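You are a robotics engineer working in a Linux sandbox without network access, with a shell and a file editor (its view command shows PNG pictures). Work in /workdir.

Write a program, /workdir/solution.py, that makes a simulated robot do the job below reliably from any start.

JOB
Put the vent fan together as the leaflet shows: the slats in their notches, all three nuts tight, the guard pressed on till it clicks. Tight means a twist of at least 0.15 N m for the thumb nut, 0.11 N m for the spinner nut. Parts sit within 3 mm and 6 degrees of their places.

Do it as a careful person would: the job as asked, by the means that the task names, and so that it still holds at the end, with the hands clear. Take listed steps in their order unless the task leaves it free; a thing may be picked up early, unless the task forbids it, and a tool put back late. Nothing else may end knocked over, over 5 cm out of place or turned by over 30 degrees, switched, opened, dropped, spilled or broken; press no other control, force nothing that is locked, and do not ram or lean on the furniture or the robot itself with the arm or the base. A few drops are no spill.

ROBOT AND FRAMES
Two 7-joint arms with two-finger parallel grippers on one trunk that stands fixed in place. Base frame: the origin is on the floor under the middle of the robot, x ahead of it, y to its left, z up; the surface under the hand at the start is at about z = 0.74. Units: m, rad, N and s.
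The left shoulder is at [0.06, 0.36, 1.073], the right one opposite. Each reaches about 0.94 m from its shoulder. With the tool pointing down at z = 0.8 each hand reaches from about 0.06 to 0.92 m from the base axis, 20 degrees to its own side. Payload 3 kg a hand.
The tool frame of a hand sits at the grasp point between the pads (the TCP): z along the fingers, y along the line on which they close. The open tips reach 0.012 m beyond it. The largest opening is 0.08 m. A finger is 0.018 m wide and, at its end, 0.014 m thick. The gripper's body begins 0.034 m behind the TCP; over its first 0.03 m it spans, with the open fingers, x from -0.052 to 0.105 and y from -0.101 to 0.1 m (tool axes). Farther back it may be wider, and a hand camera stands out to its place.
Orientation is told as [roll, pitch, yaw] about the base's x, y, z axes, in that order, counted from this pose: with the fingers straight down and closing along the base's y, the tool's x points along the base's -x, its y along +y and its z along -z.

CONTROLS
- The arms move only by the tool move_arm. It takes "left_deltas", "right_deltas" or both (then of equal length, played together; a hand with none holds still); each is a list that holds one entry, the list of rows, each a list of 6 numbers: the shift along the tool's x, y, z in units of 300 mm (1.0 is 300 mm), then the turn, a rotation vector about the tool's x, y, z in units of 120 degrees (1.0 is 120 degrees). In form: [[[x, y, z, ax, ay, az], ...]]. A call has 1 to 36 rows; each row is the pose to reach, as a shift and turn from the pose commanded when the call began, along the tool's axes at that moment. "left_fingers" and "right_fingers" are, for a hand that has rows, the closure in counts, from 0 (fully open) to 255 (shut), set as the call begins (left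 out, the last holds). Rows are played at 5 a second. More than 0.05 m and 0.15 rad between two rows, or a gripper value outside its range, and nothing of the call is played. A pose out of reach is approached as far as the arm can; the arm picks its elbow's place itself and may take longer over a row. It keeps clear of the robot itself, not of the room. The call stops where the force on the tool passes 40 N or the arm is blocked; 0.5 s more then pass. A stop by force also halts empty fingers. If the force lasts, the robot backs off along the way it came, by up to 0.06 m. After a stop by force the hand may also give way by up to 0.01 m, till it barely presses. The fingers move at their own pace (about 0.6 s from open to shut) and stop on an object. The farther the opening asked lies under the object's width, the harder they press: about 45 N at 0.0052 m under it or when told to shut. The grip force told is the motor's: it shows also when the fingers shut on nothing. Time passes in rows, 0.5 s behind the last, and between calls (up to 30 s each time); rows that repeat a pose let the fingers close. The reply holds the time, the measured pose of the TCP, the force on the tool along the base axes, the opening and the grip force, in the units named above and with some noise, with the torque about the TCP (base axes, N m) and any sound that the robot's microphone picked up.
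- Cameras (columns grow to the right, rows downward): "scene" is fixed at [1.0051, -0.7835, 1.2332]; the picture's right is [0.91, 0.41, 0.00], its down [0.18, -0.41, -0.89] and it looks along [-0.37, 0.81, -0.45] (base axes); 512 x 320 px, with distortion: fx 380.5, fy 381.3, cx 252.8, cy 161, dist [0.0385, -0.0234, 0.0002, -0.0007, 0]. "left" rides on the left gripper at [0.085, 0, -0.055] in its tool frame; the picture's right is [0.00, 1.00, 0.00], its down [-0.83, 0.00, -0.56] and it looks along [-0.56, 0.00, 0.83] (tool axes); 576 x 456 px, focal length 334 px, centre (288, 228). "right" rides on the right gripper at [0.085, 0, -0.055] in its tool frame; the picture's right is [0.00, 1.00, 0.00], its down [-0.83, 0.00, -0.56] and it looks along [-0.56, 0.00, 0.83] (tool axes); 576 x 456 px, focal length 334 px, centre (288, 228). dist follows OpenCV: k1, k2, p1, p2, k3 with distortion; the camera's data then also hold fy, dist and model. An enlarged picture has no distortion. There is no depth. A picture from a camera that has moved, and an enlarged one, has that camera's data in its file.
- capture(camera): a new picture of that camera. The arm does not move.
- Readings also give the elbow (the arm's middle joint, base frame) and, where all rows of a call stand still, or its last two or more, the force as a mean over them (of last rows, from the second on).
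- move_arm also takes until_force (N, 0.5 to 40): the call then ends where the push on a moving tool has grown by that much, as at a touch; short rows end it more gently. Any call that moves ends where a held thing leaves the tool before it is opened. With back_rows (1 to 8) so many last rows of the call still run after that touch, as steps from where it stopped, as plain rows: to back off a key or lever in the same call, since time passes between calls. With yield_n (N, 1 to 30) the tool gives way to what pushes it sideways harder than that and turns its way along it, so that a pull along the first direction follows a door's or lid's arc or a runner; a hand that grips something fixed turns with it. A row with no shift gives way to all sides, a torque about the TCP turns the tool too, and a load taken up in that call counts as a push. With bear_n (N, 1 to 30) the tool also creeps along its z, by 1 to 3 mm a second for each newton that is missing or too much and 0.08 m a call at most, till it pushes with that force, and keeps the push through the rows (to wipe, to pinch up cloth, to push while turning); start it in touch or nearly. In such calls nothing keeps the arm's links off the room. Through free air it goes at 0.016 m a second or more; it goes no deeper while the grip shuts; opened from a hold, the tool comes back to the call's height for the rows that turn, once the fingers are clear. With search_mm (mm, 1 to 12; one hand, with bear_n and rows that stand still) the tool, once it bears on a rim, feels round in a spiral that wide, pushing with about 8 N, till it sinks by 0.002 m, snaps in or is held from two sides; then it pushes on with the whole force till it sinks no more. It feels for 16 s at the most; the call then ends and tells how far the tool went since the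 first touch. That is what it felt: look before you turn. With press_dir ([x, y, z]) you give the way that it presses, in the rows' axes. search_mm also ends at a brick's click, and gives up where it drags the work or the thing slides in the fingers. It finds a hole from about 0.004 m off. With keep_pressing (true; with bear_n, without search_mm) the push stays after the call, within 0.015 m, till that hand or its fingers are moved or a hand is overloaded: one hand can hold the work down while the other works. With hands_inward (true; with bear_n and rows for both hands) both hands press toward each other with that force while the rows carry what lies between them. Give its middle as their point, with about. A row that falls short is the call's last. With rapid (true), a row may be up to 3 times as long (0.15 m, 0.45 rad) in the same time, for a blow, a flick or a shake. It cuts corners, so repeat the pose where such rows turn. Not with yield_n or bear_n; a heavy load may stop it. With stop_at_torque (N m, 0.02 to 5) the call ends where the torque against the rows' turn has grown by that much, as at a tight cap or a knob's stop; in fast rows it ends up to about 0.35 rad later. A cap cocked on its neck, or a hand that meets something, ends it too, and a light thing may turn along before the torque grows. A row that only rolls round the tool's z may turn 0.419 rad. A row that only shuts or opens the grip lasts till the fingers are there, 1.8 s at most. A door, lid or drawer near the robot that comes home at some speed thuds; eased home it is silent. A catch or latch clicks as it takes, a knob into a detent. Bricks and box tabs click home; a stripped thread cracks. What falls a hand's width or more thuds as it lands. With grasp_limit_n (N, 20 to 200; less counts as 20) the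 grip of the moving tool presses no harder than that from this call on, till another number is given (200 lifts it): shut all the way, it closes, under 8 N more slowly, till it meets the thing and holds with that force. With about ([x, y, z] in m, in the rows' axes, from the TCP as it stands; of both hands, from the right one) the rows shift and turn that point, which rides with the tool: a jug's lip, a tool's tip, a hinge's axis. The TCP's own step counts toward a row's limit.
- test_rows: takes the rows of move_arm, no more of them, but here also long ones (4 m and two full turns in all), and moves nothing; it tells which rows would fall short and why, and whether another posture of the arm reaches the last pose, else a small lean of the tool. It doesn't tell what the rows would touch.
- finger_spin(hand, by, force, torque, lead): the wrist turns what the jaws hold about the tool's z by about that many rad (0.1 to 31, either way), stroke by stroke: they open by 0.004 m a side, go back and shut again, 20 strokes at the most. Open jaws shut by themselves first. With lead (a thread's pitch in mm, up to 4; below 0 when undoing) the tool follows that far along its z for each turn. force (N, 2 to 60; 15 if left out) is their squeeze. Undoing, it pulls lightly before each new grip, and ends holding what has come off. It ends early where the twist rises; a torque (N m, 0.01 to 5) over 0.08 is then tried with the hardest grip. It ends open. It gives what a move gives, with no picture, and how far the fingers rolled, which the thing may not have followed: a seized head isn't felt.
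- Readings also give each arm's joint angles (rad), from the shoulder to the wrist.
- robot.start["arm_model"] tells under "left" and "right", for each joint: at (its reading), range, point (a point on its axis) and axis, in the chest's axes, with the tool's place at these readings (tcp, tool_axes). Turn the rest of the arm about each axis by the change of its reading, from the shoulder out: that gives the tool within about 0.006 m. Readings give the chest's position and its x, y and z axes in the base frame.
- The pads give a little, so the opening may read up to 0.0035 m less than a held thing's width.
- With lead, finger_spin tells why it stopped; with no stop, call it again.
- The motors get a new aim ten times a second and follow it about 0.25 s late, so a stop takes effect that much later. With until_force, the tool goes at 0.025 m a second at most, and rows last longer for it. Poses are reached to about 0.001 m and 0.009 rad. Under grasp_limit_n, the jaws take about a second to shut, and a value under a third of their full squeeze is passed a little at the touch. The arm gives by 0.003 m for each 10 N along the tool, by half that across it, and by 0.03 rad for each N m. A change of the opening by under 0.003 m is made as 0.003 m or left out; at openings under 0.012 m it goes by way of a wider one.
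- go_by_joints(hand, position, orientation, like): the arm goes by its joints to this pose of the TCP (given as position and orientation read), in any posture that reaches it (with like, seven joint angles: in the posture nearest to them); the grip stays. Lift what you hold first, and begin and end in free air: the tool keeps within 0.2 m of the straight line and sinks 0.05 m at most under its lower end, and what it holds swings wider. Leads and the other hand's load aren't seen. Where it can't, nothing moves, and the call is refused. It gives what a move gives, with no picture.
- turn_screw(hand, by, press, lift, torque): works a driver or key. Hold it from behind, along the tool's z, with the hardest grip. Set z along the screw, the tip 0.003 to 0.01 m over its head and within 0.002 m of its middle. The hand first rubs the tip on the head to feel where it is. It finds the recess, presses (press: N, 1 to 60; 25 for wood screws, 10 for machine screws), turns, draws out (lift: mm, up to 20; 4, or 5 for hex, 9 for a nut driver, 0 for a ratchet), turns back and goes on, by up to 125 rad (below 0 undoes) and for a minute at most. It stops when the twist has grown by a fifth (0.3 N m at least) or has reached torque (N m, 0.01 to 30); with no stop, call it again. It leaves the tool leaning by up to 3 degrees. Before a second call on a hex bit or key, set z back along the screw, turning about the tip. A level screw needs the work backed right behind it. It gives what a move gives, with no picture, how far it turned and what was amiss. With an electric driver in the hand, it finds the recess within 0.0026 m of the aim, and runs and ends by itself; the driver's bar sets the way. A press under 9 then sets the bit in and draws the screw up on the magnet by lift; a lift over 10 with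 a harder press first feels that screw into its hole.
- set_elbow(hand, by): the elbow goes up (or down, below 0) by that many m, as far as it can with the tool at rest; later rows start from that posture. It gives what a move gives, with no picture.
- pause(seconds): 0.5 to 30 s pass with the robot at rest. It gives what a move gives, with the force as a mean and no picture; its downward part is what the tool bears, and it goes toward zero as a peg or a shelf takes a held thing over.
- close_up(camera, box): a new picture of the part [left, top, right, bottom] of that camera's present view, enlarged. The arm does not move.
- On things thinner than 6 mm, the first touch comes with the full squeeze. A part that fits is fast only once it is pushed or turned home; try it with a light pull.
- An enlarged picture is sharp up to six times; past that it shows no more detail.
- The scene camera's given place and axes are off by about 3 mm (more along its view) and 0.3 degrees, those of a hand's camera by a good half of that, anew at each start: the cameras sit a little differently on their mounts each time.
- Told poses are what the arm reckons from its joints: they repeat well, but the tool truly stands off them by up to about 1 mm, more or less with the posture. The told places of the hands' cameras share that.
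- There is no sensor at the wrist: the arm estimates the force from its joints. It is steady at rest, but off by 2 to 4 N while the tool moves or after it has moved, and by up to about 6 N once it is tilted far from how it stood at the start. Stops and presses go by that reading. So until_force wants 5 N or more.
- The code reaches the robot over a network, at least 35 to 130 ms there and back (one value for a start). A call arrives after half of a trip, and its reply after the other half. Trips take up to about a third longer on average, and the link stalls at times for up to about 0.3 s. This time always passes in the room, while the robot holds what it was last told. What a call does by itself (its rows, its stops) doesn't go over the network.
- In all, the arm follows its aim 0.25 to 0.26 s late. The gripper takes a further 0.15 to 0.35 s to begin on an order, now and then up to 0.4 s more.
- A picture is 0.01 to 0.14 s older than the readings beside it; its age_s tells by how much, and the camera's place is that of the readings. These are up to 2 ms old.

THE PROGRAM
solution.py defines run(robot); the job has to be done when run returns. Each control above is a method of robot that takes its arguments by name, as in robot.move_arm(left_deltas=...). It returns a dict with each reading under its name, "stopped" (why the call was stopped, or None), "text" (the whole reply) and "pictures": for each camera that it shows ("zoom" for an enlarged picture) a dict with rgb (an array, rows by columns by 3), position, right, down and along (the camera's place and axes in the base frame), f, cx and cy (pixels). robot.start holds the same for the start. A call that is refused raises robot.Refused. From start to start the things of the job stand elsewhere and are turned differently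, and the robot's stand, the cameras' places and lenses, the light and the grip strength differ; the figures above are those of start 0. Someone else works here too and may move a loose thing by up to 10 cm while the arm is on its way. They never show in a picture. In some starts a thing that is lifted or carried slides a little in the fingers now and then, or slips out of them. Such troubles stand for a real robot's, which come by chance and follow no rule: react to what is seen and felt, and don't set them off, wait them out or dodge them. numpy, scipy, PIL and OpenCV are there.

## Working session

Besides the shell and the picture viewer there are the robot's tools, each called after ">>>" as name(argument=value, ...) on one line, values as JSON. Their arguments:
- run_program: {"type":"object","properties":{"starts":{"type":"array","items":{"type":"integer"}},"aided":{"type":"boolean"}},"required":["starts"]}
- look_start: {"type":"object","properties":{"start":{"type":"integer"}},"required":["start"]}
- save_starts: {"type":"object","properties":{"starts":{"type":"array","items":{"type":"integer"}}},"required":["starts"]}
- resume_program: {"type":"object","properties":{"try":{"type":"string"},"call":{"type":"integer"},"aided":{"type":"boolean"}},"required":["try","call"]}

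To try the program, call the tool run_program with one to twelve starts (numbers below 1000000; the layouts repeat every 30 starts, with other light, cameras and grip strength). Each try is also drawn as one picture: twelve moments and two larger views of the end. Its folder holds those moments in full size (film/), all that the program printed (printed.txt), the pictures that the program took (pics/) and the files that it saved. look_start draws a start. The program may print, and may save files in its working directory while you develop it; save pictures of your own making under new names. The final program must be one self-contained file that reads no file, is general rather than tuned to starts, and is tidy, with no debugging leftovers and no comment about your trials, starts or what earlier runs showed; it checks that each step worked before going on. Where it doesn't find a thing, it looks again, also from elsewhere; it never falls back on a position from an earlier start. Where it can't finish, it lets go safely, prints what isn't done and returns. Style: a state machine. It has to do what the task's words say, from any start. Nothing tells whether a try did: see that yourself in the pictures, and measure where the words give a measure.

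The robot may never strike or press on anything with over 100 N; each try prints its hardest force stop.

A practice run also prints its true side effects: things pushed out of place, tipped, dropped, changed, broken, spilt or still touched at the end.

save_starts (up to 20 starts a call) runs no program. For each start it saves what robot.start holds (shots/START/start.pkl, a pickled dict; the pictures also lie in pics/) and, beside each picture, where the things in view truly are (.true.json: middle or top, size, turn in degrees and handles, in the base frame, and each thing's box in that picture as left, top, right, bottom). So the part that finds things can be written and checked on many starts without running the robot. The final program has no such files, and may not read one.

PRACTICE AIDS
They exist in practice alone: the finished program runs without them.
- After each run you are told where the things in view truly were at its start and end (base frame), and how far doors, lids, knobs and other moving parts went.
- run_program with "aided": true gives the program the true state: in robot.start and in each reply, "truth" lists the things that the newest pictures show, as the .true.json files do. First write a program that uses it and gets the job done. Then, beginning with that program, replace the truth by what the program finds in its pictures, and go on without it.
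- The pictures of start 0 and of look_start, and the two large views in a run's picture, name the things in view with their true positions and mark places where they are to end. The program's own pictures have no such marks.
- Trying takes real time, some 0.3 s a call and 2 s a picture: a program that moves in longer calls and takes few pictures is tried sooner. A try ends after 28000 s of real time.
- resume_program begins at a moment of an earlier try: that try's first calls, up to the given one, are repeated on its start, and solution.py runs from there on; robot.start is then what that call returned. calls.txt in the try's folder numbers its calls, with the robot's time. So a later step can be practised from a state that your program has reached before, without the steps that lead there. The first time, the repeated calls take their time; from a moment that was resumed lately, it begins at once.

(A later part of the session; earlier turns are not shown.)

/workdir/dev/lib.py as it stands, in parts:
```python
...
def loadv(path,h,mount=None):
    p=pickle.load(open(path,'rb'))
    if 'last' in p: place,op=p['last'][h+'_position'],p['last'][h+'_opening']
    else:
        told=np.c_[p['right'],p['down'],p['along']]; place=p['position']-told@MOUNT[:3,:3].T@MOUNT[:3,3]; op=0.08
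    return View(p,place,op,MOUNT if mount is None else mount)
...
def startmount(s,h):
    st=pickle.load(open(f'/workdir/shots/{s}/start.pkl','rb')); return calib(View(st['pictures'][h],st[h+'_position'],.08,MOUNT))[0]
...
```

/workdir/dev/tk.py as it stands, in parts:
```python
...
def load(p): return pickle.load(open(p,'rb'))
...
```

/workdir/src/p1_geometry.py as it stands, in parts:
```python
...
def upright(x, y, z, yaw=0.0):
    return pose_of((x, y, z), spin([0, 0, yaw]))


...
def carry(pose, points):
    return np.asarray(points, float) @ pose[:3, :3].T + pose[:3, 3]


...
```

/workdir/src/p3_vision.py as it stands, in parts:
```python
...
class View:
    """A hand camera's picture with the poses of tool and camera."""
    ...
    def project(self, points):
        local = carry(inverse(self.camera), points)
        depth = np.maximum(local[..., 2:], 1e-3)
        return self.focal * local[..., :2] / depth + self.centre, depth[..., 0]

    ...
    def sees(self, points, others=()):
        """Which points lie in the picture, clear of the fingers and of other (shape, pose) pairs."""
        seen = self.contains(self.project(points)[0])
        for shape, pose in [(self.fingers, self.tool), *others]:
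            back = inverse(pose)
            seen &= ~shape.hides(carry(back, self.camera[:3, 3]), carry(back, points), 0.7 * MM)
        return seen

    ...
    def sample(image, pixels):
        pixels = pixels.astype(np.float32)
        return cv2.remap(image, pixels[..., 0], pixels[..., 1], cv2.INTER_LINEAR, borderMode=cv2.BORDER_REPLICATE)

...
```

View /workdir/pics/m2.png

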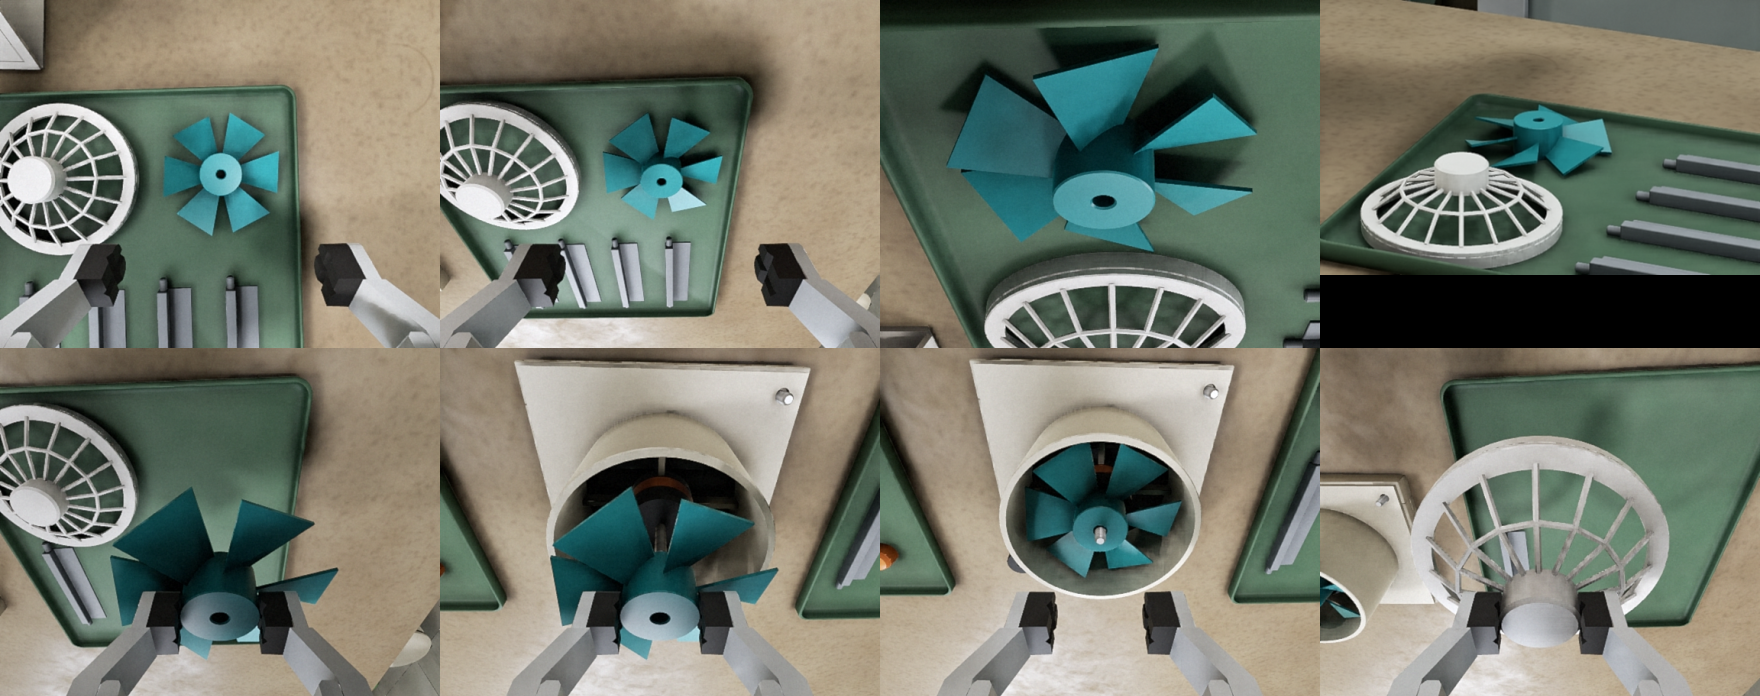

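```bash
cd /workdir; cat dev/e7.py dev/e8.py | cut -c1-220; for r in 010 011; do echo == $r; cut -c1-260 runs/${r}_start0/printed.txt | sed 's/ el=\[[^]]*\]//' | head -40; done; python - <<'E'
import pickle
st=pickle.load(open('shots/0/start.pkl','rb'))
print(st.keys()); 
for j in st['arm_model']['left']['joints'] if 'joints' in st['arm_model']['left'] else st['arm_model']['left']: print(j)
E
```

```text
def roll(a,n=1,pre=0,post=0):
    r=[[0,0,0,0,0,a*(i/n)/(2*np.pi/3)] for i in range(1,n+1)]
    return [[[0.]*6]*pre+r+[r[-1]]*post]
def run(robot):
    b=B(robot)
    h='right'
    b.call('move_arm',right_deltas=roll(-np.radians(64),3,1),right_fingers=cnt(0.031),grasp_limit_n=200)
    F=np.array([0.6458,-0.0122])
    Bp=F+rz(np.radians(-1.3))[:2,:2]@[-0.066,0.066]
    b.move('left',[*Bp,0.9],ori(np.radians(-45+32)),fingers=cnt(0.031))
    b.move('left',[*Bp,0.79],ori(np.radians(-45+32)),step=0.02)
    r=robot.test_rows(left_deltas=roll(np.radians(64),8),right_deltas=roll(np.radians(64),8));print(r['text'][-600:])
    b.call('move_arm',left_deltas=roll(np.radians(64),3,1),right_deltas=roll(np.radians(64),3,1)); print(b.last['right_orientation'])
    sshot(b,'two_a',[*F,0.9],1.5)
    b.call('move_arm',left_deltas=roll(np.radians(-64),3,1),right_deltas=roll(np.radians(-64),3,1)); print(b.last['right_orientation'])
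    sshot(b,'two_b',[*F,0.9],1.5)
    p,R=b.pose('right'); b.move('right',p+[0,0,0.08],R)
    b.move('right',[0.55,-0.4,0.95],ori(1.57))
    b.move('left',[*Bp,0.88],ori(0))
    h='left'
    W=[0.559,0.321]
    b.move(h,[*W,0.88],ori(0),fingers=cnt(0.040))
    b.move(h,[*W,0.79],ori(0),hold=1)
    b.move(h,[*W,0.762],ori(0),step=0.002,until_force=6)
    b.move(h,[*W,0.771],ori(0),step=0.002)
    grip(b,h,255,1)
    b.move(h,[*W,0.88],ori(0))
    b.shot(h,'w_held')
    b.move(h,[*F,0.88],ori(0))
    b.move(h,[*F,0.862],ori(0),hold=1)
    b.move(h,[*F,0.860],ori(0),hold=1)
    b.shot(h,'w_over')
    b.move(h,[*F,0.81],ori(0),step=0.004,until_force=6)
    b.shot(h,'w_on')
    grip(b,h,cnt(0.036),1)
    b.move(h,[*F,0.88],ori(0),step=0.02)
    b.shot(h,'w_done'); b.shot(h,'w_donez',zoombox(3,288,250))
    tr(b,'frame','wheel','housing')
    b.move(h,[0.5,0.4,0.98],ori(0))
    h='right'
    N=[0.725,-0.225]
    b.move(h,[*N,0.88],ori(1.57),fingers=cnt(0.036))
    b.move(h,[*N,0.785],ori(1.57),hold=1)
    b.move(h,[*N,0.760],ori(1.57),step=0.01,hold=1)
    grip(b,h,255,1)
    b.move(h,[*N,0.88],ori(1.57))
    b.shot(h,'sp_held');b.shot(h,'sp_heldz',zoombox(4,288,340))
    b.move(h,[*F,0.88],ori(3.1))
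    b.move(h,[*F,0.852],ori(3.1),hold=1)
    b.move(h,[*F,0.850],ori(3.1),hold=1)
    b.shot(h,'sp_over')
    b.move(h,[*F,0.83],ori(3.1),step=0.002,until_force=6)
    b.shot(h,'sp_on')
    tr(b,'frame','wheel','spinner')
    b.call('move_arm',right_deltas=roll(np.radians(180),8,1))
    tr(b,'frame','wheel','spinner')
def roll(a,n=1,pre=0,post=0,dz=0):
    r=[[0,0,dz*(i/n)/0.3,0,0,a*(i/n)/(2*np.pi/3)] for i in range(1,n+1)]
    return [[[0.]*6]*pre+r+[r[-1]]*post]
def run(robot):
    b=B(robot)
    h='right'
    for k in range(9):
        b.call('move_arm',right_deltas=roll(-np.radians(200),9,1),right_fingers=cnt(0.031))
        b.call('move_arm',right_deltas=roll(np.radians(200),9,1,dz=0.00055),right_fingers=255,stop_at_torque=0.4)
        tr(b,'frame','wheel','spinner')
== 010
move_arm right t=342.0 p=[0.7103, -0.0802, 0.7852] o=[-0.004, -0.004, 2.927] F=[1.0, 0.0, -0.2] T=[-0.04, 0.16, -0.16] op=0.0308 g=0.0 
move_arm right t=343.0 p=[0.7098, -0.0796, 0.7851] o=[-0.004, -0.005, 2.914] F=[0.1, 0.8, 1.1] T=[0.13, -0.04, -0.07] op=0.0216 g=44.7 
  TRUTH [('louvre frame', [0.646, -0.012, 0.755], 89.0, [0.74, 0.77]), ('thumb nut', [0.71, -0.08, 0.768], 170.0, [0.76, 0.777])]
move_arm right t=344.8 p=[0.7123, -0.0789, 0.7848] o=[-0.004, 0.009, 2.855] F=[-5.9, -0.5, 19.4] T=[-0.36, -0.14, 0.1] op=0.0216 g=44.7 
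  TRUTH [('louvre frame', [0.649, -0.011, 0.755], 88.0, [0.74, 0.77]), ('thumb nut', [0.713, -0.079, 0.768], 169.0, [0.76, 0.777])]
move_arm right t=346.7 p=[0.7128, -0.079, 0.7843] o=[-0.003, 0.007, 2.782] F=[-3.3, -0.5, 18.8] T=[-0.28, -0.02, 0.03] op=0.0213 g=44.9 
  TRUTH [('louvre frame', [0.649, -0.011, 0.755], 88.0, [0.74, 0.77]), ('thumb nut', [0.713, -0.079, 0.768], 169.0, [0.76, 0.777])]
move_arm right t=348.5 p=[0.7129, -0.0791, 0.7835] o=[-0.007, 0.009, 2.714] F=[0.0, -1.4, 19.7] T=[-0.37, 0.19, 0.13] op=0.0213 g=45.5 
  TRUTH [('louvre frame', [0.649, -0.011, 0.755], 88.0, [0.74, 0.77]), ('thumb nut', [0.713, -0.079, 0.768], 169.0, [0.76, 0.777])]
move_arm right t=350.4 p=[0.713, -0.0791, 0.7834] o=[-0.007, 0.009, 2.642] F=[-0.5, -1.1, 20.1] T=[-0.24, 0.14, 0.11] op=0.0213 g=45.6 
  TRUTH [('louvre frame', [0.649, -0.011, 0.755], 88.0, [0.74, 0.77]), ('thumb nut', [0.713, -0.079, 0.768], 166.0, [0.76, 0.777])]
move_arm right t=352.3 p=[0.713, -0.0791, 0.7833] o=[-0.007, 0.004, 2.574] F=[-3.3, -2.7, 20.7] T=[-0.19, -0.13, 0.27] op=0.0213 g=44.8 
  TRUTH [('louvre frame', [0.649, -0.011, 0.755], 88.0, [0.74, 0.77]), ('thumb nut', [0.713, -0.079, 0.768], 162.0, [0.76, 0.777])]
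move_arm right t=354.1 p=[0.7131, -0.0791, 0.7833] o=[-0.005, 0.002, 2.505] F=[-1.4, 0.4, 20.8] T=[-0.75, 0.32, 0.06] op=0.0213 g=45.0 
  TRUTH [('louvre frame', [0.649, -0.01, 0.755], 88.0, [0.74, 0.77]), ('thumb nut', [0.713, -0.079, 0.768], 159.0, [0.76, 0.777])]
move_arm right t=356.0 p=[0.7131, -0.0791, 0.7832] o=[-0.003, 0.005, 2.436] F=[-2.8, -2.8, 19.7] T=[0.09, -0.06, 0.23] op=0.0213 g=45.0 
  TRUTH [('louvre frame', [0.65, -0.01, 0.755], 88.0, [0.74, 0.77]), ('thumb nut', [0.713, -0.079, 0.768], 155.0, [0.76, 0.777])]
move_arm right t=357.9 p=[0.7139, -0.0783, 0.7834] o=[-0.005, 0.003, 2.367] F=[0.5, 3.1, 17.7] T=[-0.71, 0.07, 0.04] op=0.0213 g=45.0 
  TRUTH [('louvre frame', [0.653, -0.007, 0.755], 85.0, [0.74, 0.77]), ('thumb nut', [0.713, -0.078, 0.768], 152.0, [0.76, 0.777])]
move_arm right t=359.8 p=[0.714, -0.0783, 0.7834] o=[-0.007, 0.005, 2.299] F=[-3.9, -1.2, 22.2] T=[-0.02, -0.04, 0.22] op=0.0213 g=45.0 
  TRUTH [('louvre frame', [0.654, -0.006, 0.755], 84.0, [0.74, 0.77]), ('thumb nut', [0.714, -0.078, 0.768], 148.0, [0.76, 0.777])]
move_arm right t=361.7 p=[0.7139, -0.0784, 0.7835] o=[-0.007, 0.003, 2.23] F=[3.7, 2.4, 17.9] T=[-0.31, 0.03, 0.28] op=0.0213 g=45.5 
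  TRUTH [('louvre frame', [0.655, -0.006, 0.755], 84.0, [0.74, 0.77]), ('thumb nut', [0.713, -0.078, 0.768], 145.0, [0.76, 0.777])]
move_arm right t=363.5 p=[0.714, -0.0781, 0.7834] o=[-0.009, 0.002, 2.156] F=[-0.1, 2.6, 21.7] T=[-0.58, 0.54, 0.22] op=0.0213 g=44.3 
  TRUTH [('louvre frame', [0.659, -0.002, 0.755], 81.0, [0.74, 0.77]), ('thumb nut', [0.714, -0.078, 0.768], 141.0, [0.76, 0.777])]
move_arm right t=365.4 p=[0.7144, -0.078, 0.7834] o=[-0.009, 0.002, 2.089] F=[-0.3, 0.9, 18.9] T=[-0.3, -0.23, 0.41] op=0.0213 g=45.1 
  TRUTH [('louvre frame', [0.664, 0.001, 0.755], 78.0, [0.74, 0.77]), ('thumb nut', [0.714, -0.078, 0.768], 137.0, [0.76, 0.777])]
== 011
move_arm right t=342.0 p=[0.7103, -0.0802, 0.7852] o=[-0.004, -0.004, 2.927] F=[1.0, 0.0, -0.2] T=[-0.04, 0.16, -0.16] op=0.0308 g=0.0 
move_arm left t=344.6 p=[0.5849, 0.0874, 0.8997] o=[-0.004, 0.0, -1.014] F=[-2.4, 0.8, -0.3] T=[-0.22, -0.17, -0.04] op=0.0 g=34.3 
move_arm left t=350.8 p=[0.5857, 0.0885, 0.7607] o=[0.005, -0.004, -1.01] F=[-1.1, 0.8, -0.6] T=[-0.19, -0.19, 0.02] op=0.0 g=34.6 
move_arm right t=351.9 p=[0.71, -0.0796, 0.7851] o=[-0.003, -0.005, 2.918] F=[-0.2, 2.1, 0.0] T=[-0.12, 0.03, -0.08] op=0.0216 g=45.2 
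  TRUTH [('louvre frame', [0.646, -0.012, 0.755], 89.0), ('thumb nut', [0.71, -0.08, 0.768], 170.0)]
move_arm right t=353.2 p=[0.7098, -0.0799, 0.7851] o=[-0.001, -0.005, 2.849] F=[1.5, 1.0, 0.1] T=[-0.33, 0.43, -0.04] op=0.0216 g=45.2 
  TRUTH [('louvre frame', [0.648, -0.01, 0.755], 87.0), ('thumb nut', [0.71, -0.08, 0.768], 166.0)]
move_arm right t=354.4 p=[0.71, -0.08, 0.7851] o=[0.0, -0.007, 2.782] F=[0.7, 2.7, -1.2] T=[-0.66, 0.3, 0.06] op=0.0216 g=44.6 
move_arm right t=355.6 p=[0.71, -0.0803, 0.7851] o=[0.0, -0.007, 2.711] F=[0.0, 0.2, 1.3] T=[-0.53, 0.22, 0.08] op=0.0216 g=44.5 
  TRUTH [('louvre frame', [0.648, -0.01, 0.755], 86.0), ('thumb nut', [0.71, -0.08, 0.768], 160.0)]
move_arm right t=356.8 p=[0.7103, -0.0801, 0.7852] o=[-0.002, 0.0, 2.644] F=[-1.2, 0.8, 0.1] T=[-0.05, -0.04, 0.05] op=0.0213 g=44.8 
move_arm right t=358.0 p=[0.7099, -0.0796, 0.7852] o=[0.0, 0.0, 2.573] F=[0.8, -1.9, 0.2] T=[-0.24, 0.27, 0.12] op=0.0213 g=45.4 
  TRUTH [('louvre frame', [0.648, -0.01, 0.755], 87.0), ('thumb nut', [0.71, -0.08, 0.768], 160.0)]
move_arm right t=359.3 p=[0.7096, -0.0795, 0.7852] o=[0.002, 0.0, 2.505] F=[0.2, -0.1, 0.6] T=[-0.34, 0.36, 0.07] op=0.0213 g=45.6 
move_arm right t=360.4 p=[0.7099, -0.0798, 0.7852] o=[0.003, 0.0, 2.433] F=[-0.7, -0.5, 1.2] T=[0.08, 0.05, 0.2] op=0.0213 g=45.1 
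  TRUTH [('louvre frame', [0.648, -0.01, 0.755], 86.0), ('thumb nut', [0.71, -0.08, 0.768], 155.0)]
move_arm right t=361.8 p=[0.7096, -0.0799, 0.7852] o=[0.005, 0.0, 2.368] F=[1.8, 0.5, -0.2] T=[-0.02, 0.09, 0.08] op=0.0213 g=45.2 
move_arm right t=363.0 p=[0.7096, -0.08, 0.7852] o=[0.002, 0.002, 2.3] F=[-1.5, -0.9, 0.3] T=[0.02, -0.18, 0.22] op=0.0213 g=44.6 
  TRUTH [('louvre frame', [0.648, -0.01, 0.755], 86.0), ('thumb nut', [0.71, -0.081, 0.768], 149.0)]
move_arm right t=364.2 p=[0.7101, -0.0801, 0.7852] o=[0.003, -0.006, 2.232] F=[-0.6, -0.5, 1.2] T=[-0.23, 0.26, 0.36] op=0.0213 g=45.2 
move_arm right t=365.4 p=[0.7102, -0.08, 0.7851] o=[-0.001, -0.002, 2.162] F=[-0.6, 0.2, -0.8] T=[-0.28, 0.12, 0.37] op=0.0213 g=45.1 
  TRUTH [('louvre frame', [0.649, -0.01, 0.755], 86.0), ('thumb nut', [0.71, -0.08, 0.768], 143.0)]
move_arm right t=366.7 p=[0.7098, -0.0803, 0.7851] o=[0.002, -0.002, 2.093] F=[0.5, 0.0, 1.0] T=[-0.4, 0.14, 0.29] op=0.0213 g=45.0 
move_arm right t=367.8 p=[0.7103, -0.0802, 0.7851] o=[0.002, -0.002, 2.021] F=[0.3, -2.3, 0.2] T=[-0.15, 0.37, 0.22] op=0.0216 g=45.6 
  TRUTH [('louvre frame', [0.649, -0.01, 0.755], 86.0), ('thumb nut', [0.71, -0.08, 0.768], 141.0)]
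move_arm right t=369.1 p=[0.7098, -0.0797, 0.7851] o=[0.002, 0.0, 1.95] F=[2.2, 0.3, 0.1] T=[-0.06, -0.05, 0.22] op=0.0216 g=45.0 
move_arm right t=370.3 p=[0.71, -0.0797, 0.7851] o=[0.002, 0.0, 1.876] F=[-0.8, 2.2, -0.9] T=[-0.16, -0.33, 0.05] op=0.0216 g=44.7 
  TRUTH [('louvre frame', [0.649, -0.01, 0.755], 86.0), ('thumb nut', [0.71, -0.08, 0.768], 140.0)]
move_arm right t=372.1 p=[0.7101, -0.0793, 0.7851] o=[0.0, -0.002, 2.927] F=[0.2, 2.2, -0.3] T=[-0.19, -0.08, 0.01] op=0.0316 g=0.1 
  TRUTH [('louvre frame', [0.649, -0.01, 0.755], 86.0), ('thumb nut', [0.71, -0.08, 0.768], 140.0)]
move_arm right t=373.4 p=[0.7105, -0.08, 0.7854] o=[0.0, -0.002, 2.922] F=[0.9, 2.6, -1.2] T=[-0.01, -0.01, 0.03] op=0.0216 g=45.1 
move_arm right t=374.6 p=[0.7101, -0.0799, 0.7853] o=[0.0, -0.003, 2.853] F=[1.3, 0.2, 0.1] T=[-0.44, 0.35, 0.04] op=0.0216 g=44.9 
  TRUTH [('louvre frame', [0.649, -0.01, 0.755], 86.0), ('thumb nut', [0.71, -0.08, 0.768], 140.0)]
move_arm right t=375.8 p=[0.7101, -0.0801, 0.7853] o=[0.0, -0.003, 2.782] F=[1.2, 1.2, 0.5] T=[-0.19, 0.02, -0.01] op=0.0213 g=44.9 
move_arm right t=377.0 p=[0.7105, -0.08, 0.7853] o=[0.002, -0.003, 2.712] F=[2.6, -0.5, 1.6] T=[-0.11, 0.18, 0.19] op=0.0213 g=45.1 
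  TRUTH [('louvre frame', [0.649, -0.01, 0.755], 86.0), ('thumb nut', [0.71, -0.08, 0.768], 140.0)]
move_arm right t=378.2 p=[0.7102, -0.0801, 0.7854] o=[-0.002, 0.002, 2.651] F=[0.7, 1.0, -1.4] T=[-0.45, 0.39, 0.25] op=0.0213 g=44.1 
move_arm right t=379.4 p=[0.7098, -0.0803, 0.7853] o=[0.0, 0.002, 2.581] F=[-0.1, -1.6, -0.7] T=[0.01, -0.32, 0.2] op=0.0213 g=45.4 
  TRUTH [('louvre frame', [0.648, -0.01, 0.755], 86.0), ('thumb nut', [0.71, -0.08, 0.768], 139.0)]
move_arm right t=380.7 p=[0.7102, -0.0802, 0.7853] o=[0.002, 0.002, 2.508] F=[0.8, -2.3, -0.9] T=[0.01, -0.15, 0.24] op=0.0216 g=45.1 
dict_keys(['stopped', 'text', 'time_s', 'left_position', 'left_orientation', 'left_ft_force', 'left_ft_torque', 'left_opening', 'left_gripper_force', 'left_joint angles', 'left_elbow', 'right_position', 'right_orientation', 'right_ft_force', 'right_ft_torque', 'right_opening', 'right_gripper_force', 'right_joint angles', 'right_elbow', 'chest position', 'chest axes', 'pictures', 'arm_model'])
at
range
point
axis
slides
tcp
tool_axes
```

```bash
cd /workdir; python - <<'E'
import pickle
st=pickle.load(open('shots/0/start.pkl','rb'))
print(st['arm_model']['left']['range'],st['arm_model']['right']['range'])
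for s in list(range(15)):
    st=pickle.load(open(f'shots/{s}/start.pkl','rb'))
    print(s,st['left_position'],st['left_orientation'],st['left_elbow'],st['right_position'],st['right_orientation'],st['right_elbow'],st['chest position'])
E
grep -h -A1 "finger_spin" runs/00[89]_start0/printed.txt | cut -c1-520 | head -12; grep -n "finger_spin" dev/e*.py | cut -c1-200
```

```text
[[-2.86234, 2.86234], [-1.72788, 1.72788], [-2.86234, 2.86234], [0.10472, 3.03687], [-2.86234, 2.86234], [-0.57596, 3.12414], [-3.64774, 2.07694]] [[-2.86234, 2.86234], [-1.72788, 1.72788], [-2.86234, 2.86234], [0.10472, 3.03687], [-2.86234, 2.86234], [-0.57596, 3.12414], [-3.64774, 2.07694]]
0 [0.5516, 0.4275, 1.0387] [0.0, 0.0, 0.002] [0.1051, 0.366, 1.396] [0.5294, -0.1001, 1.0001] [0.0, 0.0, 0.0] [0.1461, -0.314, 1.3841] [-0.0002, 0.0, 1.0731]
1 [0.5083, 0.2914, 1.0646] [0.0, 0.002, 0.002] [0.0529, 0.353, 1.399] [0.546, -0.0989, 1.0418] [0.0, 0.0, 0.0] [0.1449, -0.3159, 1.385] [-0.0, -0.0, 1.073]
2 [0.4934, 0.3023, 1.0086] [0.0, 0.0, 0.0] [0.0621, 0.3539, 1.4] [0.5964, -0.1197, 1.0495] [0.0, 0.002, 0.0] [0.176, -0.3121, 1.3749] [-0.0, 0.0001, 1.073]
3 [0.5234, 0.3337, 1.0367] [0.0, 0.0, 0.0] [0.075, 0.3549, 1.3991] [0.6615, -0.121, 1.0683] [0.0, 0.0, 0.0] [0.223, -0.3009, 1.3499] [0.0001, 0.0, 1.0728]
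4 [0.5152, 0.3033, 1.0781] [0.0, 0.0, 0.0] [0.054, 0.3541, 1.3989] [0.543, -0.2219, 0.9941] [0.0, 0.0, -0.002] [0.1281, -0.34, 1.392] [-0.0, 0.0, 1.073]
5 [0.5057, 0.4398, 0.9952] [0.0, 0.002, 0.0] [0.085, 0.3631, 1.3991] [0.638, -0.1067, 1.0854] [0.0, 0.002, 0.0] [0.206, -0.3029, 1.3599] [0.0001, -0.0001, 1.0731]
6 [0.566, 0.2586, 0.9945] [0.0, 0.0, 0.0] [0.1411, 0.3442, 1.389] [0.5218, -0.2035, 1.0134] [0.0, 0.0, 0.0] [0.105, -0.341, 1.396] [-0.0001, 0.0002, 1.073]
7 [0.4177, 0.3005, 1.0795] [0.0, 0.0, 0.0] [-0.047, 0.3629, 1.3819] [0.5354, -0.1481, 0.9931] [0.0, 0.0, 0.0] [0.1399, -0.325, 1.388] [0.0001, -0.0002, 1.073]
8 [0.4961, 0.2899, 1.0554] [0.0, -0.002, -0.002] [0.0439, 0.3529, 1.399] [0.6264, -0.1974, 0.98] [0.0, 0.0, 0.0] [0.2059, -0.324, 1.3629] [-0.0, 0.0001, 1.0729]
9 [0.545, 0.2953, 1.0019] [0.0, 0.0, 0.002] [0.115, 0.3511, 1.3949] [0.6606, -0.1842, 1.0576] [-0.002, 0.0, -0.002] [0.2119, -0.3211, 1.359] [0.0001, -0.0001, 1.073]
10 [0.5119, 0.4611, 1.0129] [0.0, 0.002, 0.0] [0.0849, 0.364, 1.399] [0.4255, -0.5668, 0.9973] [0.0, 0.0, -0.002] [0.0498, -0.36, 1.3988] [0.0001, -0.0002, 1.073]
11 [0.4766, 0.2638, 1.0636] [0.0, 0.0, 0.0] [0.0249, 0.352, 1.398] [0.5762, -0.1345, 1.086] [0.0, 0.0, 0.0] [0.1459, -0.323, 1.3859] [0.0001, 0.0, 1.0729]
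12 [0.4806, 0.2706, 1.0773] [0.0, 0.0, 0.0] [0.0239, 0.3532, 1.3969] [0.4016, -0.6042, 0.9843] [0.0, 0.0, 0.0] [0.0603, -0.3579, 1.3999] [0.0001, -0.0, 1.073]
13 [0.3332, 0.6784, 0.9791] [0.0, 0.0, 0.0] [0.0631, 0.3599, 1.4] [0.6031, -0.1643, 1.0451] [0.0, 0.0, 0.0] [0.1709, -0.323, 1.3781] [0.0, -0.0001, 1.0731]
14 [0.4587, 0.4408, 0.9972] [0.0, 0.002, 0.002] [0.0389, 0.353, 1.3991] [0.408, -0.0469, 1.0757] [0.0, 0.0, -0.002] [0.0591, -0.351, 1.3989] [0.0001, 0.0001, 1.0731]
finger_spin right t=129.1 p=[0.7102, -0.0804, 0.7893] o=[0.0, -0.004, 1.356] F=[2.1, 2.1, 0.8] T=[-0.18, 0.33, -0.01] el=[0.3398, -0.2691, 1.2139] op=0.0346 g=0.1 ['fingers rolled: 0.995', 'strokes: 1']
   TRUTH louvre frame [0.645, -0.014, 0.755] 90.0 0 [0.74, 0.77] {}
--
finger_spin right t=136.2 p=[0.7101, -0.08, 0.7894] o=[0.002, -0.002, 0.354] F=[1.8, 1.7, -0.6] T=[-0.25, 0.19, -0.04] el=[0.3309, -0.2463, 1.216] op=0.0348 g=0.0 ['fingers rolled: 0.995', 'strokes: 1']
   TRUTH louvre frame [0.695, 0.015, 0.755] 54.0 0 [0.74, 0.77] {}
--
finger_spin right t=160.9 p=[0.7112, -0.0806, 0.7901] o=[-0.009, -0.002, 1.107] F=[0.5, 1.1, 0.3] T=[-0.09, 0.14, -0.06] el=[0.3401, -0.269, 1.2139] op=0.0348 g=0.2 ['fingers rolled: 2.409', 'strokes: 4', 'stopped: the twist at the wrist rose to the torque asked for']
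   TRUTH louvre frame [0.786, -0.144, 0.755] -84.0 0 [0.74, 0.77] {}
--
finger_spin right t=173.9 p=[0.7108, -0.0816, 0.7907] o=[-0.026, 0.005, 0.742] F=[0.5, 2.4, 0.8] T=[-0.28, 0.16, -0.07] el=[0.335, -0.257, 1.216] op=0.0348 g=0.0 ['fingers rolled: 0.157', 'strokes: 2', 'stopped: the twist at the wrist rose to the torque asked for']
   TRUTH louvre frame [0.765, -0.163, 0.755] -100.0 0 [0.74, 0.77] {}
--
```

```bash
cd /workdir; python - <<'E'
import pickle,numpy as np
for s in (0,3):
  for h in ('left','right'):
    for i in range(6):
        l=pickle.load(open(f'runs/017_start{s}/{h}_cal{i}.pkl','rb'))['last']
        print(s,h,l[h+'_position'],np.degrees(l[h+'_orientation'][2]).round(),l[h+'_joint angles'],l[h+'_elbow'])
E
grep CLEAR runs/017_start0/printed.txt | head -8; cut -c1-250 runs/012_start0/printed.txt | head -12
```

```text
0 left [0.6144, -0.0135, 0.8801] -0.0 [0.351, 0.607, 0.272, 1.733, -0.206, 0.827, 0.714] [0.283, 0.2551, 1.287]
0 left [0.6143, -0.0144, 0.8801] -89.0 [0.112, 0.675, 0.557, 1.719, -0.45, 0.876, -0.7] [0.3062, 0.289, 1.2761]
0 left [0.6138, -0.014, 0.8801] -180.0 [-0.084, 0.782, 0.803, 1.707, -0.675, 0.946, -2.155] [0.3268, 0.323, 1.257]
0 left [0.6139, -0.0136, 0.8803] -90.0 [0.113, 0.674, 0.553, 1.719, -0.44, 0.876, -0.719] [0.3049, 0.2879, 1.2761]
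0 left [0.6141, -0.014, 0.8799] -0.0 [0.361, 0.609, 0.262, 1.73, -0.197, 0.831, 0.709] [0.283, 0.253, 1.2871]
0 left [0.6137, -0.0138, 0.8799] 70.0 [0.546, 0.59, 0.054, 1.737, -0.044, 0.817, 1.847] [0.266, 0.2291, 1.29]
0 right [0.6145, -0.014, 0.8801] 0.0 [0.543, 0.55, 0.017, 1.806, -0.012, 0.787, 0.565] [0.261, -0.2372, 1.3001]
0 right [0.6142, -0.0135, 0.8804] 90.0 [0.284, 0.572, 0.302, 1.801, -0.227, 0.801, -0.873] [0.2809, -0.2699, 1.296]
0 right [0.6145, -0.0143, 0.8799] 180.0 [0.037, 0.641, 0.583, 1.791, -0.457, 0.846, -2.304] [0.3021, -0.306, 1.285]
0 right [0.613, -0.0139, 0.8795] 90.0 [0.278, 0.571, 0.309, 1.805, -0.23, 0.799, -0.867] [0.2811, -0.2711, 1.296]
0 right [0.6142, -0.0144, 0.8803] 0.0 [0.524, 0.548, 0.035, 1.805, -0.019, 0.792, 0.567] [0.2621, -0.2399, 1.3]
0 right [0.614, -0.0137, 0.8799] -70.0 [0.726, 0.559, -0.183, 1.803, 0.129, 0.796, 1.703] [0.2461, -0.214, 1.298]
3 left [0.5054, -0.0007, 0.8801] 0.0 [0.358, 0.37, 0.323, 2.133, -0.187, 0.665, 0.808] [0.2261, 0.27, 1.339]
3 left [0.5064, -0.0016, 0.8797] -90.0 [0.113, 0.421, 0.571, 2.122, -0.358, 0.689, -0.642] [0.2459, 0.2941, 1.333]
3 left [0.5063, -0.0004, 0.8803] -180.0 [-0.162, 0.536, 0.862, 2.101, -0.593, 0.768, -2.063] [0.2749, 0.3322, 1.317]
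3 left [0.5056, -0.0011, 0.88] -90.0 [0.098, 0.421, 0.586, 2.126, -0.354, 0.688, -0.656] [0.246, 0.2963, 1.333]
3 left [0.5061, -0.001, 0.8798] 0.0 [0.379, 0.368, 0.304, 2.133, -0.185, 0.663, 0.812] [0.225, 0.2681, 1.339]
3 left [0.5055, -0.0011, 0.8796] 70.0 [0.576, 0.354, 0.105, 2.133, -0.061, 0.661, 1.944] [0.212, 0.251, 1.341]
3 right [0.506, -0.0014, 0.8804] -0.0 [0.442, 0.356, 0.237, 2.142, -0.138, 0.651, 0.775] [0.2188, -0.2631, 1.3409]
3 right [0.5058, -0.0015, 0.8803] 90.0 [0.187, 0.394, 0.492, 2.136, -0.293, 0.672, -0.695] [0.2378, -0.287, 1.337]
3 right [0.5066, -0.0007, 0.8797] -180.0 [-0.072, 0.485, 0.761, 2.11, -0.496, 0.735, -2.135] [0.264, -0.3181, 1.3248]
3 right [0.5055, -0.0008, 0.8803] 90.0 [0.194, 0.393, 0.485, 2.131, -0.286, 0.679, -0.698] [0.2381, -0.286, 1.3369]
3 right [0.5063, -0.0013, 0.8801] -0.0 [0.456, 0.356, 0.222, 2.14, -0.124, 0.654, 0.768] [0.219, -0.2619, 1.3409]
3 right [0.5055, -0.0009, 0.8797] -70.0 [0.651, 0.349, 0.026, 2.142, -0.014, 0.649, 1.902] [0.2061, -0.246, 1.3422]
CLEAR 58 -90 0 every row is in reach
CLEAR 58 -90 10 every row is in reach
CLEAR 58 -90 20 every row is in reach
CLEAR 58 -90 30 every row is in reach
CLEAR 58 90 0 left hand would fall short: row 13, 14, 15, 16, 17, 18, 19, 20 (row 13: the arm would meet the other arm; short by 0.01 m and 0.0 rad; no clear posture reaches 
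CLEAR 58 90 10 left hand would fall short: row 17, 18, 19, 20 (row 17: the arm would meet the other arm; short by 0.01 m and 0.0 rad; another posture of the arm reaches the la
CLEAR 58 90 20 every row is in reach
CLEAR 58 90 30 every row is in reach
move_arm right t=342.0 p=[0.7103, -0.0802, 0.7852] o=[-0.004, -0.004, 2.927] F=[1.0, 0.0, -0.2] T=[-0.04, 0.16, -0.16] el=[0.357, -0.3101, 1.1991] op=0.0308 g=0.0 
move_arm left t=344.7 p=[0.5756, 0.0749, 0.9058] o=[-0.002, 0.003, -0.211] F=[-1.9, -0.4, -0.2] T=[-0.05, -0.21, -0.04] el=[0.2351, 0.297, 1.3421] op=0.0316 g=0.1 ['left hand out of reach, approached as far as the arm can: row 10 (row 10: the arm wou
move_arm left t=345.5 p=[0.5754, 0.0745, 0.9058] o=[-0.002, 0.003, -0.211] F=[-1.5, -0.4, 0.4] T=[-0.08, -0.18, 0.0] el=[0.2351, 0.297, 1.3421] op=0.0316 g=0.0 ['left hand out of reach, approached as far as the arm can: row 1 (row 1: the arm would me
every row is in reach
move_arm left t=346.9 p=[0.576, 0.0743, 0.9054] o=[-0.001, 0.003, -1.339] F=[-1.4, 0.6, -0.6] T=[-0.1, -0.1, -0.09] el=[0.2439, 0.3119, 1.3389] op=0.0316 g=0.1 
[-0.003, -0.006, 1.793]
move_arm left t=348.5 p=[0.5758, 0.0747, 0.9053] o=[-0.003, 0.001, -0.211] F=[-0.3, -1.8, 0.8] T=[0.18, 0.05, -0.03] el=[0.2342, 0.296, 1.3421] op=0.0316 g=0.1 
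[-0.003, -0.004, 2.922]
move_arm right t=349.6 p=[0.7101, -0.0792, 0.8647] o=[-0.002, 0.0, 2.917] F=[2.0, 1.7, -1.4] T=[-0.25, 0.25, -0.14] el=[0.3369, -0.3181, 1.2408] op=0.0308 g=0.1 
move_arm right t=352.4 p=[0.5505, -0.4006, 0.9503] o=[0.0, -0.002, 1.568] F=[2.0, 3.1, 0.4] T=[-0.44, 0.29, -0.1] el=[0.1458, -0.3679, 1.3878] op=0.0308 g=0.0 
move_arm left t=353.6 p=[0.5817, 0.0556, 0.8804] o=[0.001, -0.002, 0.0] F=[-1.3, 1.0, -1.2] T=[0.06, -0.22, -0.03] el=[0.251, 0.281, 1.326] op=0.0316 g=0.1 
move_arm left t=355.5 p=[0.559, 0.321, 0.8807] o=[-0.002, -0.003, 0.0] F=[0.2, 1.6, -1.0] T=[-0.17, -0.05, -0.09] el=[0.1981, 0.3571, 1.369] op=0.0394 g=0.1 
```

```bash
cd /workdir/dev; cat > c1.py <<'E'
from lib import *
import matplotlib; matplotlib.use('Agg'); import matplotlib.pyplot as plt
E
python c1.py 2>&1 | tail -1; cat > c1.py <<'E'
from lib import *
def things(s):
    th={}
    for f in glob.glob(f'../shots/{s}/pics/*.true.json'):
        for t in json.load(open(f))['things']: th[(t['name'],tuple(t['centre']))]=t
    return list(th.values())
D={}
ring=lambda r,z,n=8:[(r*np.cos(a),r*np.sin(a),z) for a in np.arange(n)*2*np.pi/n]
sp={'louvre frame':[('white',[(x,y,16) for x in(-73,73) for y in(-45,45)]+[(-70,0,16)]),('red',[(y,x,16) for y in(-27,27) for x in(-65,-74)]),('table',ring(30,0))],
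'louvre slat':[('slat',[(x,y,z) for x in(-40,0,40) for y,z in((9,9),(-7,1.5))])],'motor housing':[('white',[(x,y,4) for x in(-62,62) for y in(-50,50)]),('motor',ring(13,40))],
'fan wheel':[('teal',ring(10,22))],'thumb nut':[('nut',ring(7,17))],'spinner nut':[('orange',ring(5,17))],'finger guard':[('white',ring(8,42))],
'slat tray':[('green',[(x,y,4) for x in(-115,115) for y in(-130,-50)])],'fan housing tray':[('green',[(x,y,4) for x in(-105,105) for y in(-40,40)])]}
V=[]
for s in sorted(map(int,os.listdir('../shots'))):
    st=pickle.load(open(f'../shots/{s}/start.pkl','rb'))
    for h in('left','right'): V.append((s,View(st['pictures'][h],st[h+'_position'],.08,startmount(s,h))))
for s in(0,3,5,10):
    for h in('left','right'):
        for n in('over','cal0','cal1'): V.append((s,loadv(f'../runs/017_start{s}/{h}_{n}.pkl',h,startmount(s,h))))
for s,v in V:
    im=cv2.GaussianBlur(v.rgb.astype(np.float32),(0,0),.7)
    for t in things(s):
        for c,p in sp.get(t['name'],[]):
            P=carry(upright(*t['centre'][:2],t['foot_top_z'][0],t['yaw']*DEG),np.array(p)*MM); k=v.sees(P)
            if k.sum()>1: D.setdefault(c,[]).append(np.median(v.sample(im,v.project(P[k])[0][None])[0],0))
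for c,a in D.items():
    a=np.array(a);S=a.sum(1)+30; f=np.c_[S/3,(a[:,0]-a[:,2])/S*100,(a[:,1]-(a[:,0]+a[:,2])/2)/S*100]
    print(c,len(a),*[f'{n}={np.percentile(f[:,i],[0,5,50,95,100]).round(1)}' for i,n in enumerate(('V','warm','green'))])
E
python c1.py
```

```text
ModuleNotFoundError: No module named 'matplotlib'
slat 230 V=[113.5 138.2 173.5 213.8 264.3] warm=[-7.  -3.7 -1.1  1.7  5.6] green=[-1.1 -0.5  0.   0.7  1.1]
teal 42 V=[110.1 119.5 152.9 200.3 227.1] warm=[-27.2 -25.6 -19.7  -9.   -6.9] green=[ 3.4  4.7  9.2 11.8 13.1]
white 176 V=[144.1 184.1 227.8 263.8 264.8] warm=[-2.7 -0.3  2.   4.8  7.8] green=[-0.4 -0.1  0.3  1.   1.5]
green 105 V=[ 71.3  84.5 116.7 152.8 187.4] warm=[-6.4 -3.5 -0.9  2.9  6.2] green=[4.1 4.9 6.7 8.6 9.8]
red 79 V=[108.7 119.8 165.2 206.7 244.4] warm=[ 3.5  8.9 16.8 32.2 39.7] green=[-17.2 -13.   -6.2  -3.5  -0.8]
table 81 V=[128.6 138.4 163.9 202.4 253.5] warm=[ 4.4  5.8  9.3 13.1 14.8] green=[-0.7  0.3  0.9  1.6  2.2]
motor 39 V=[ 61.3  66.   88.  158.2 179.8] warm=[-6.4 -3.3  0.8  8.8  9.4] green=[-1.4 -0.9 -0.1  1.6  2. ]
nut 79 V=[ 52.2  65.1  82.9 111.5 128.3] warm=[-5.6 -3.6 -0.3  4.2  7.7] green=[-1.3 -0.7  0.   1.1  1.3]
orange 45 V=[135.5 161.8 182.  209.8 214.6] warm=[11.1 16.5 23.  28.4 29.6] green=[-2.3 -1.   0.4  2.3  3.4]
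```

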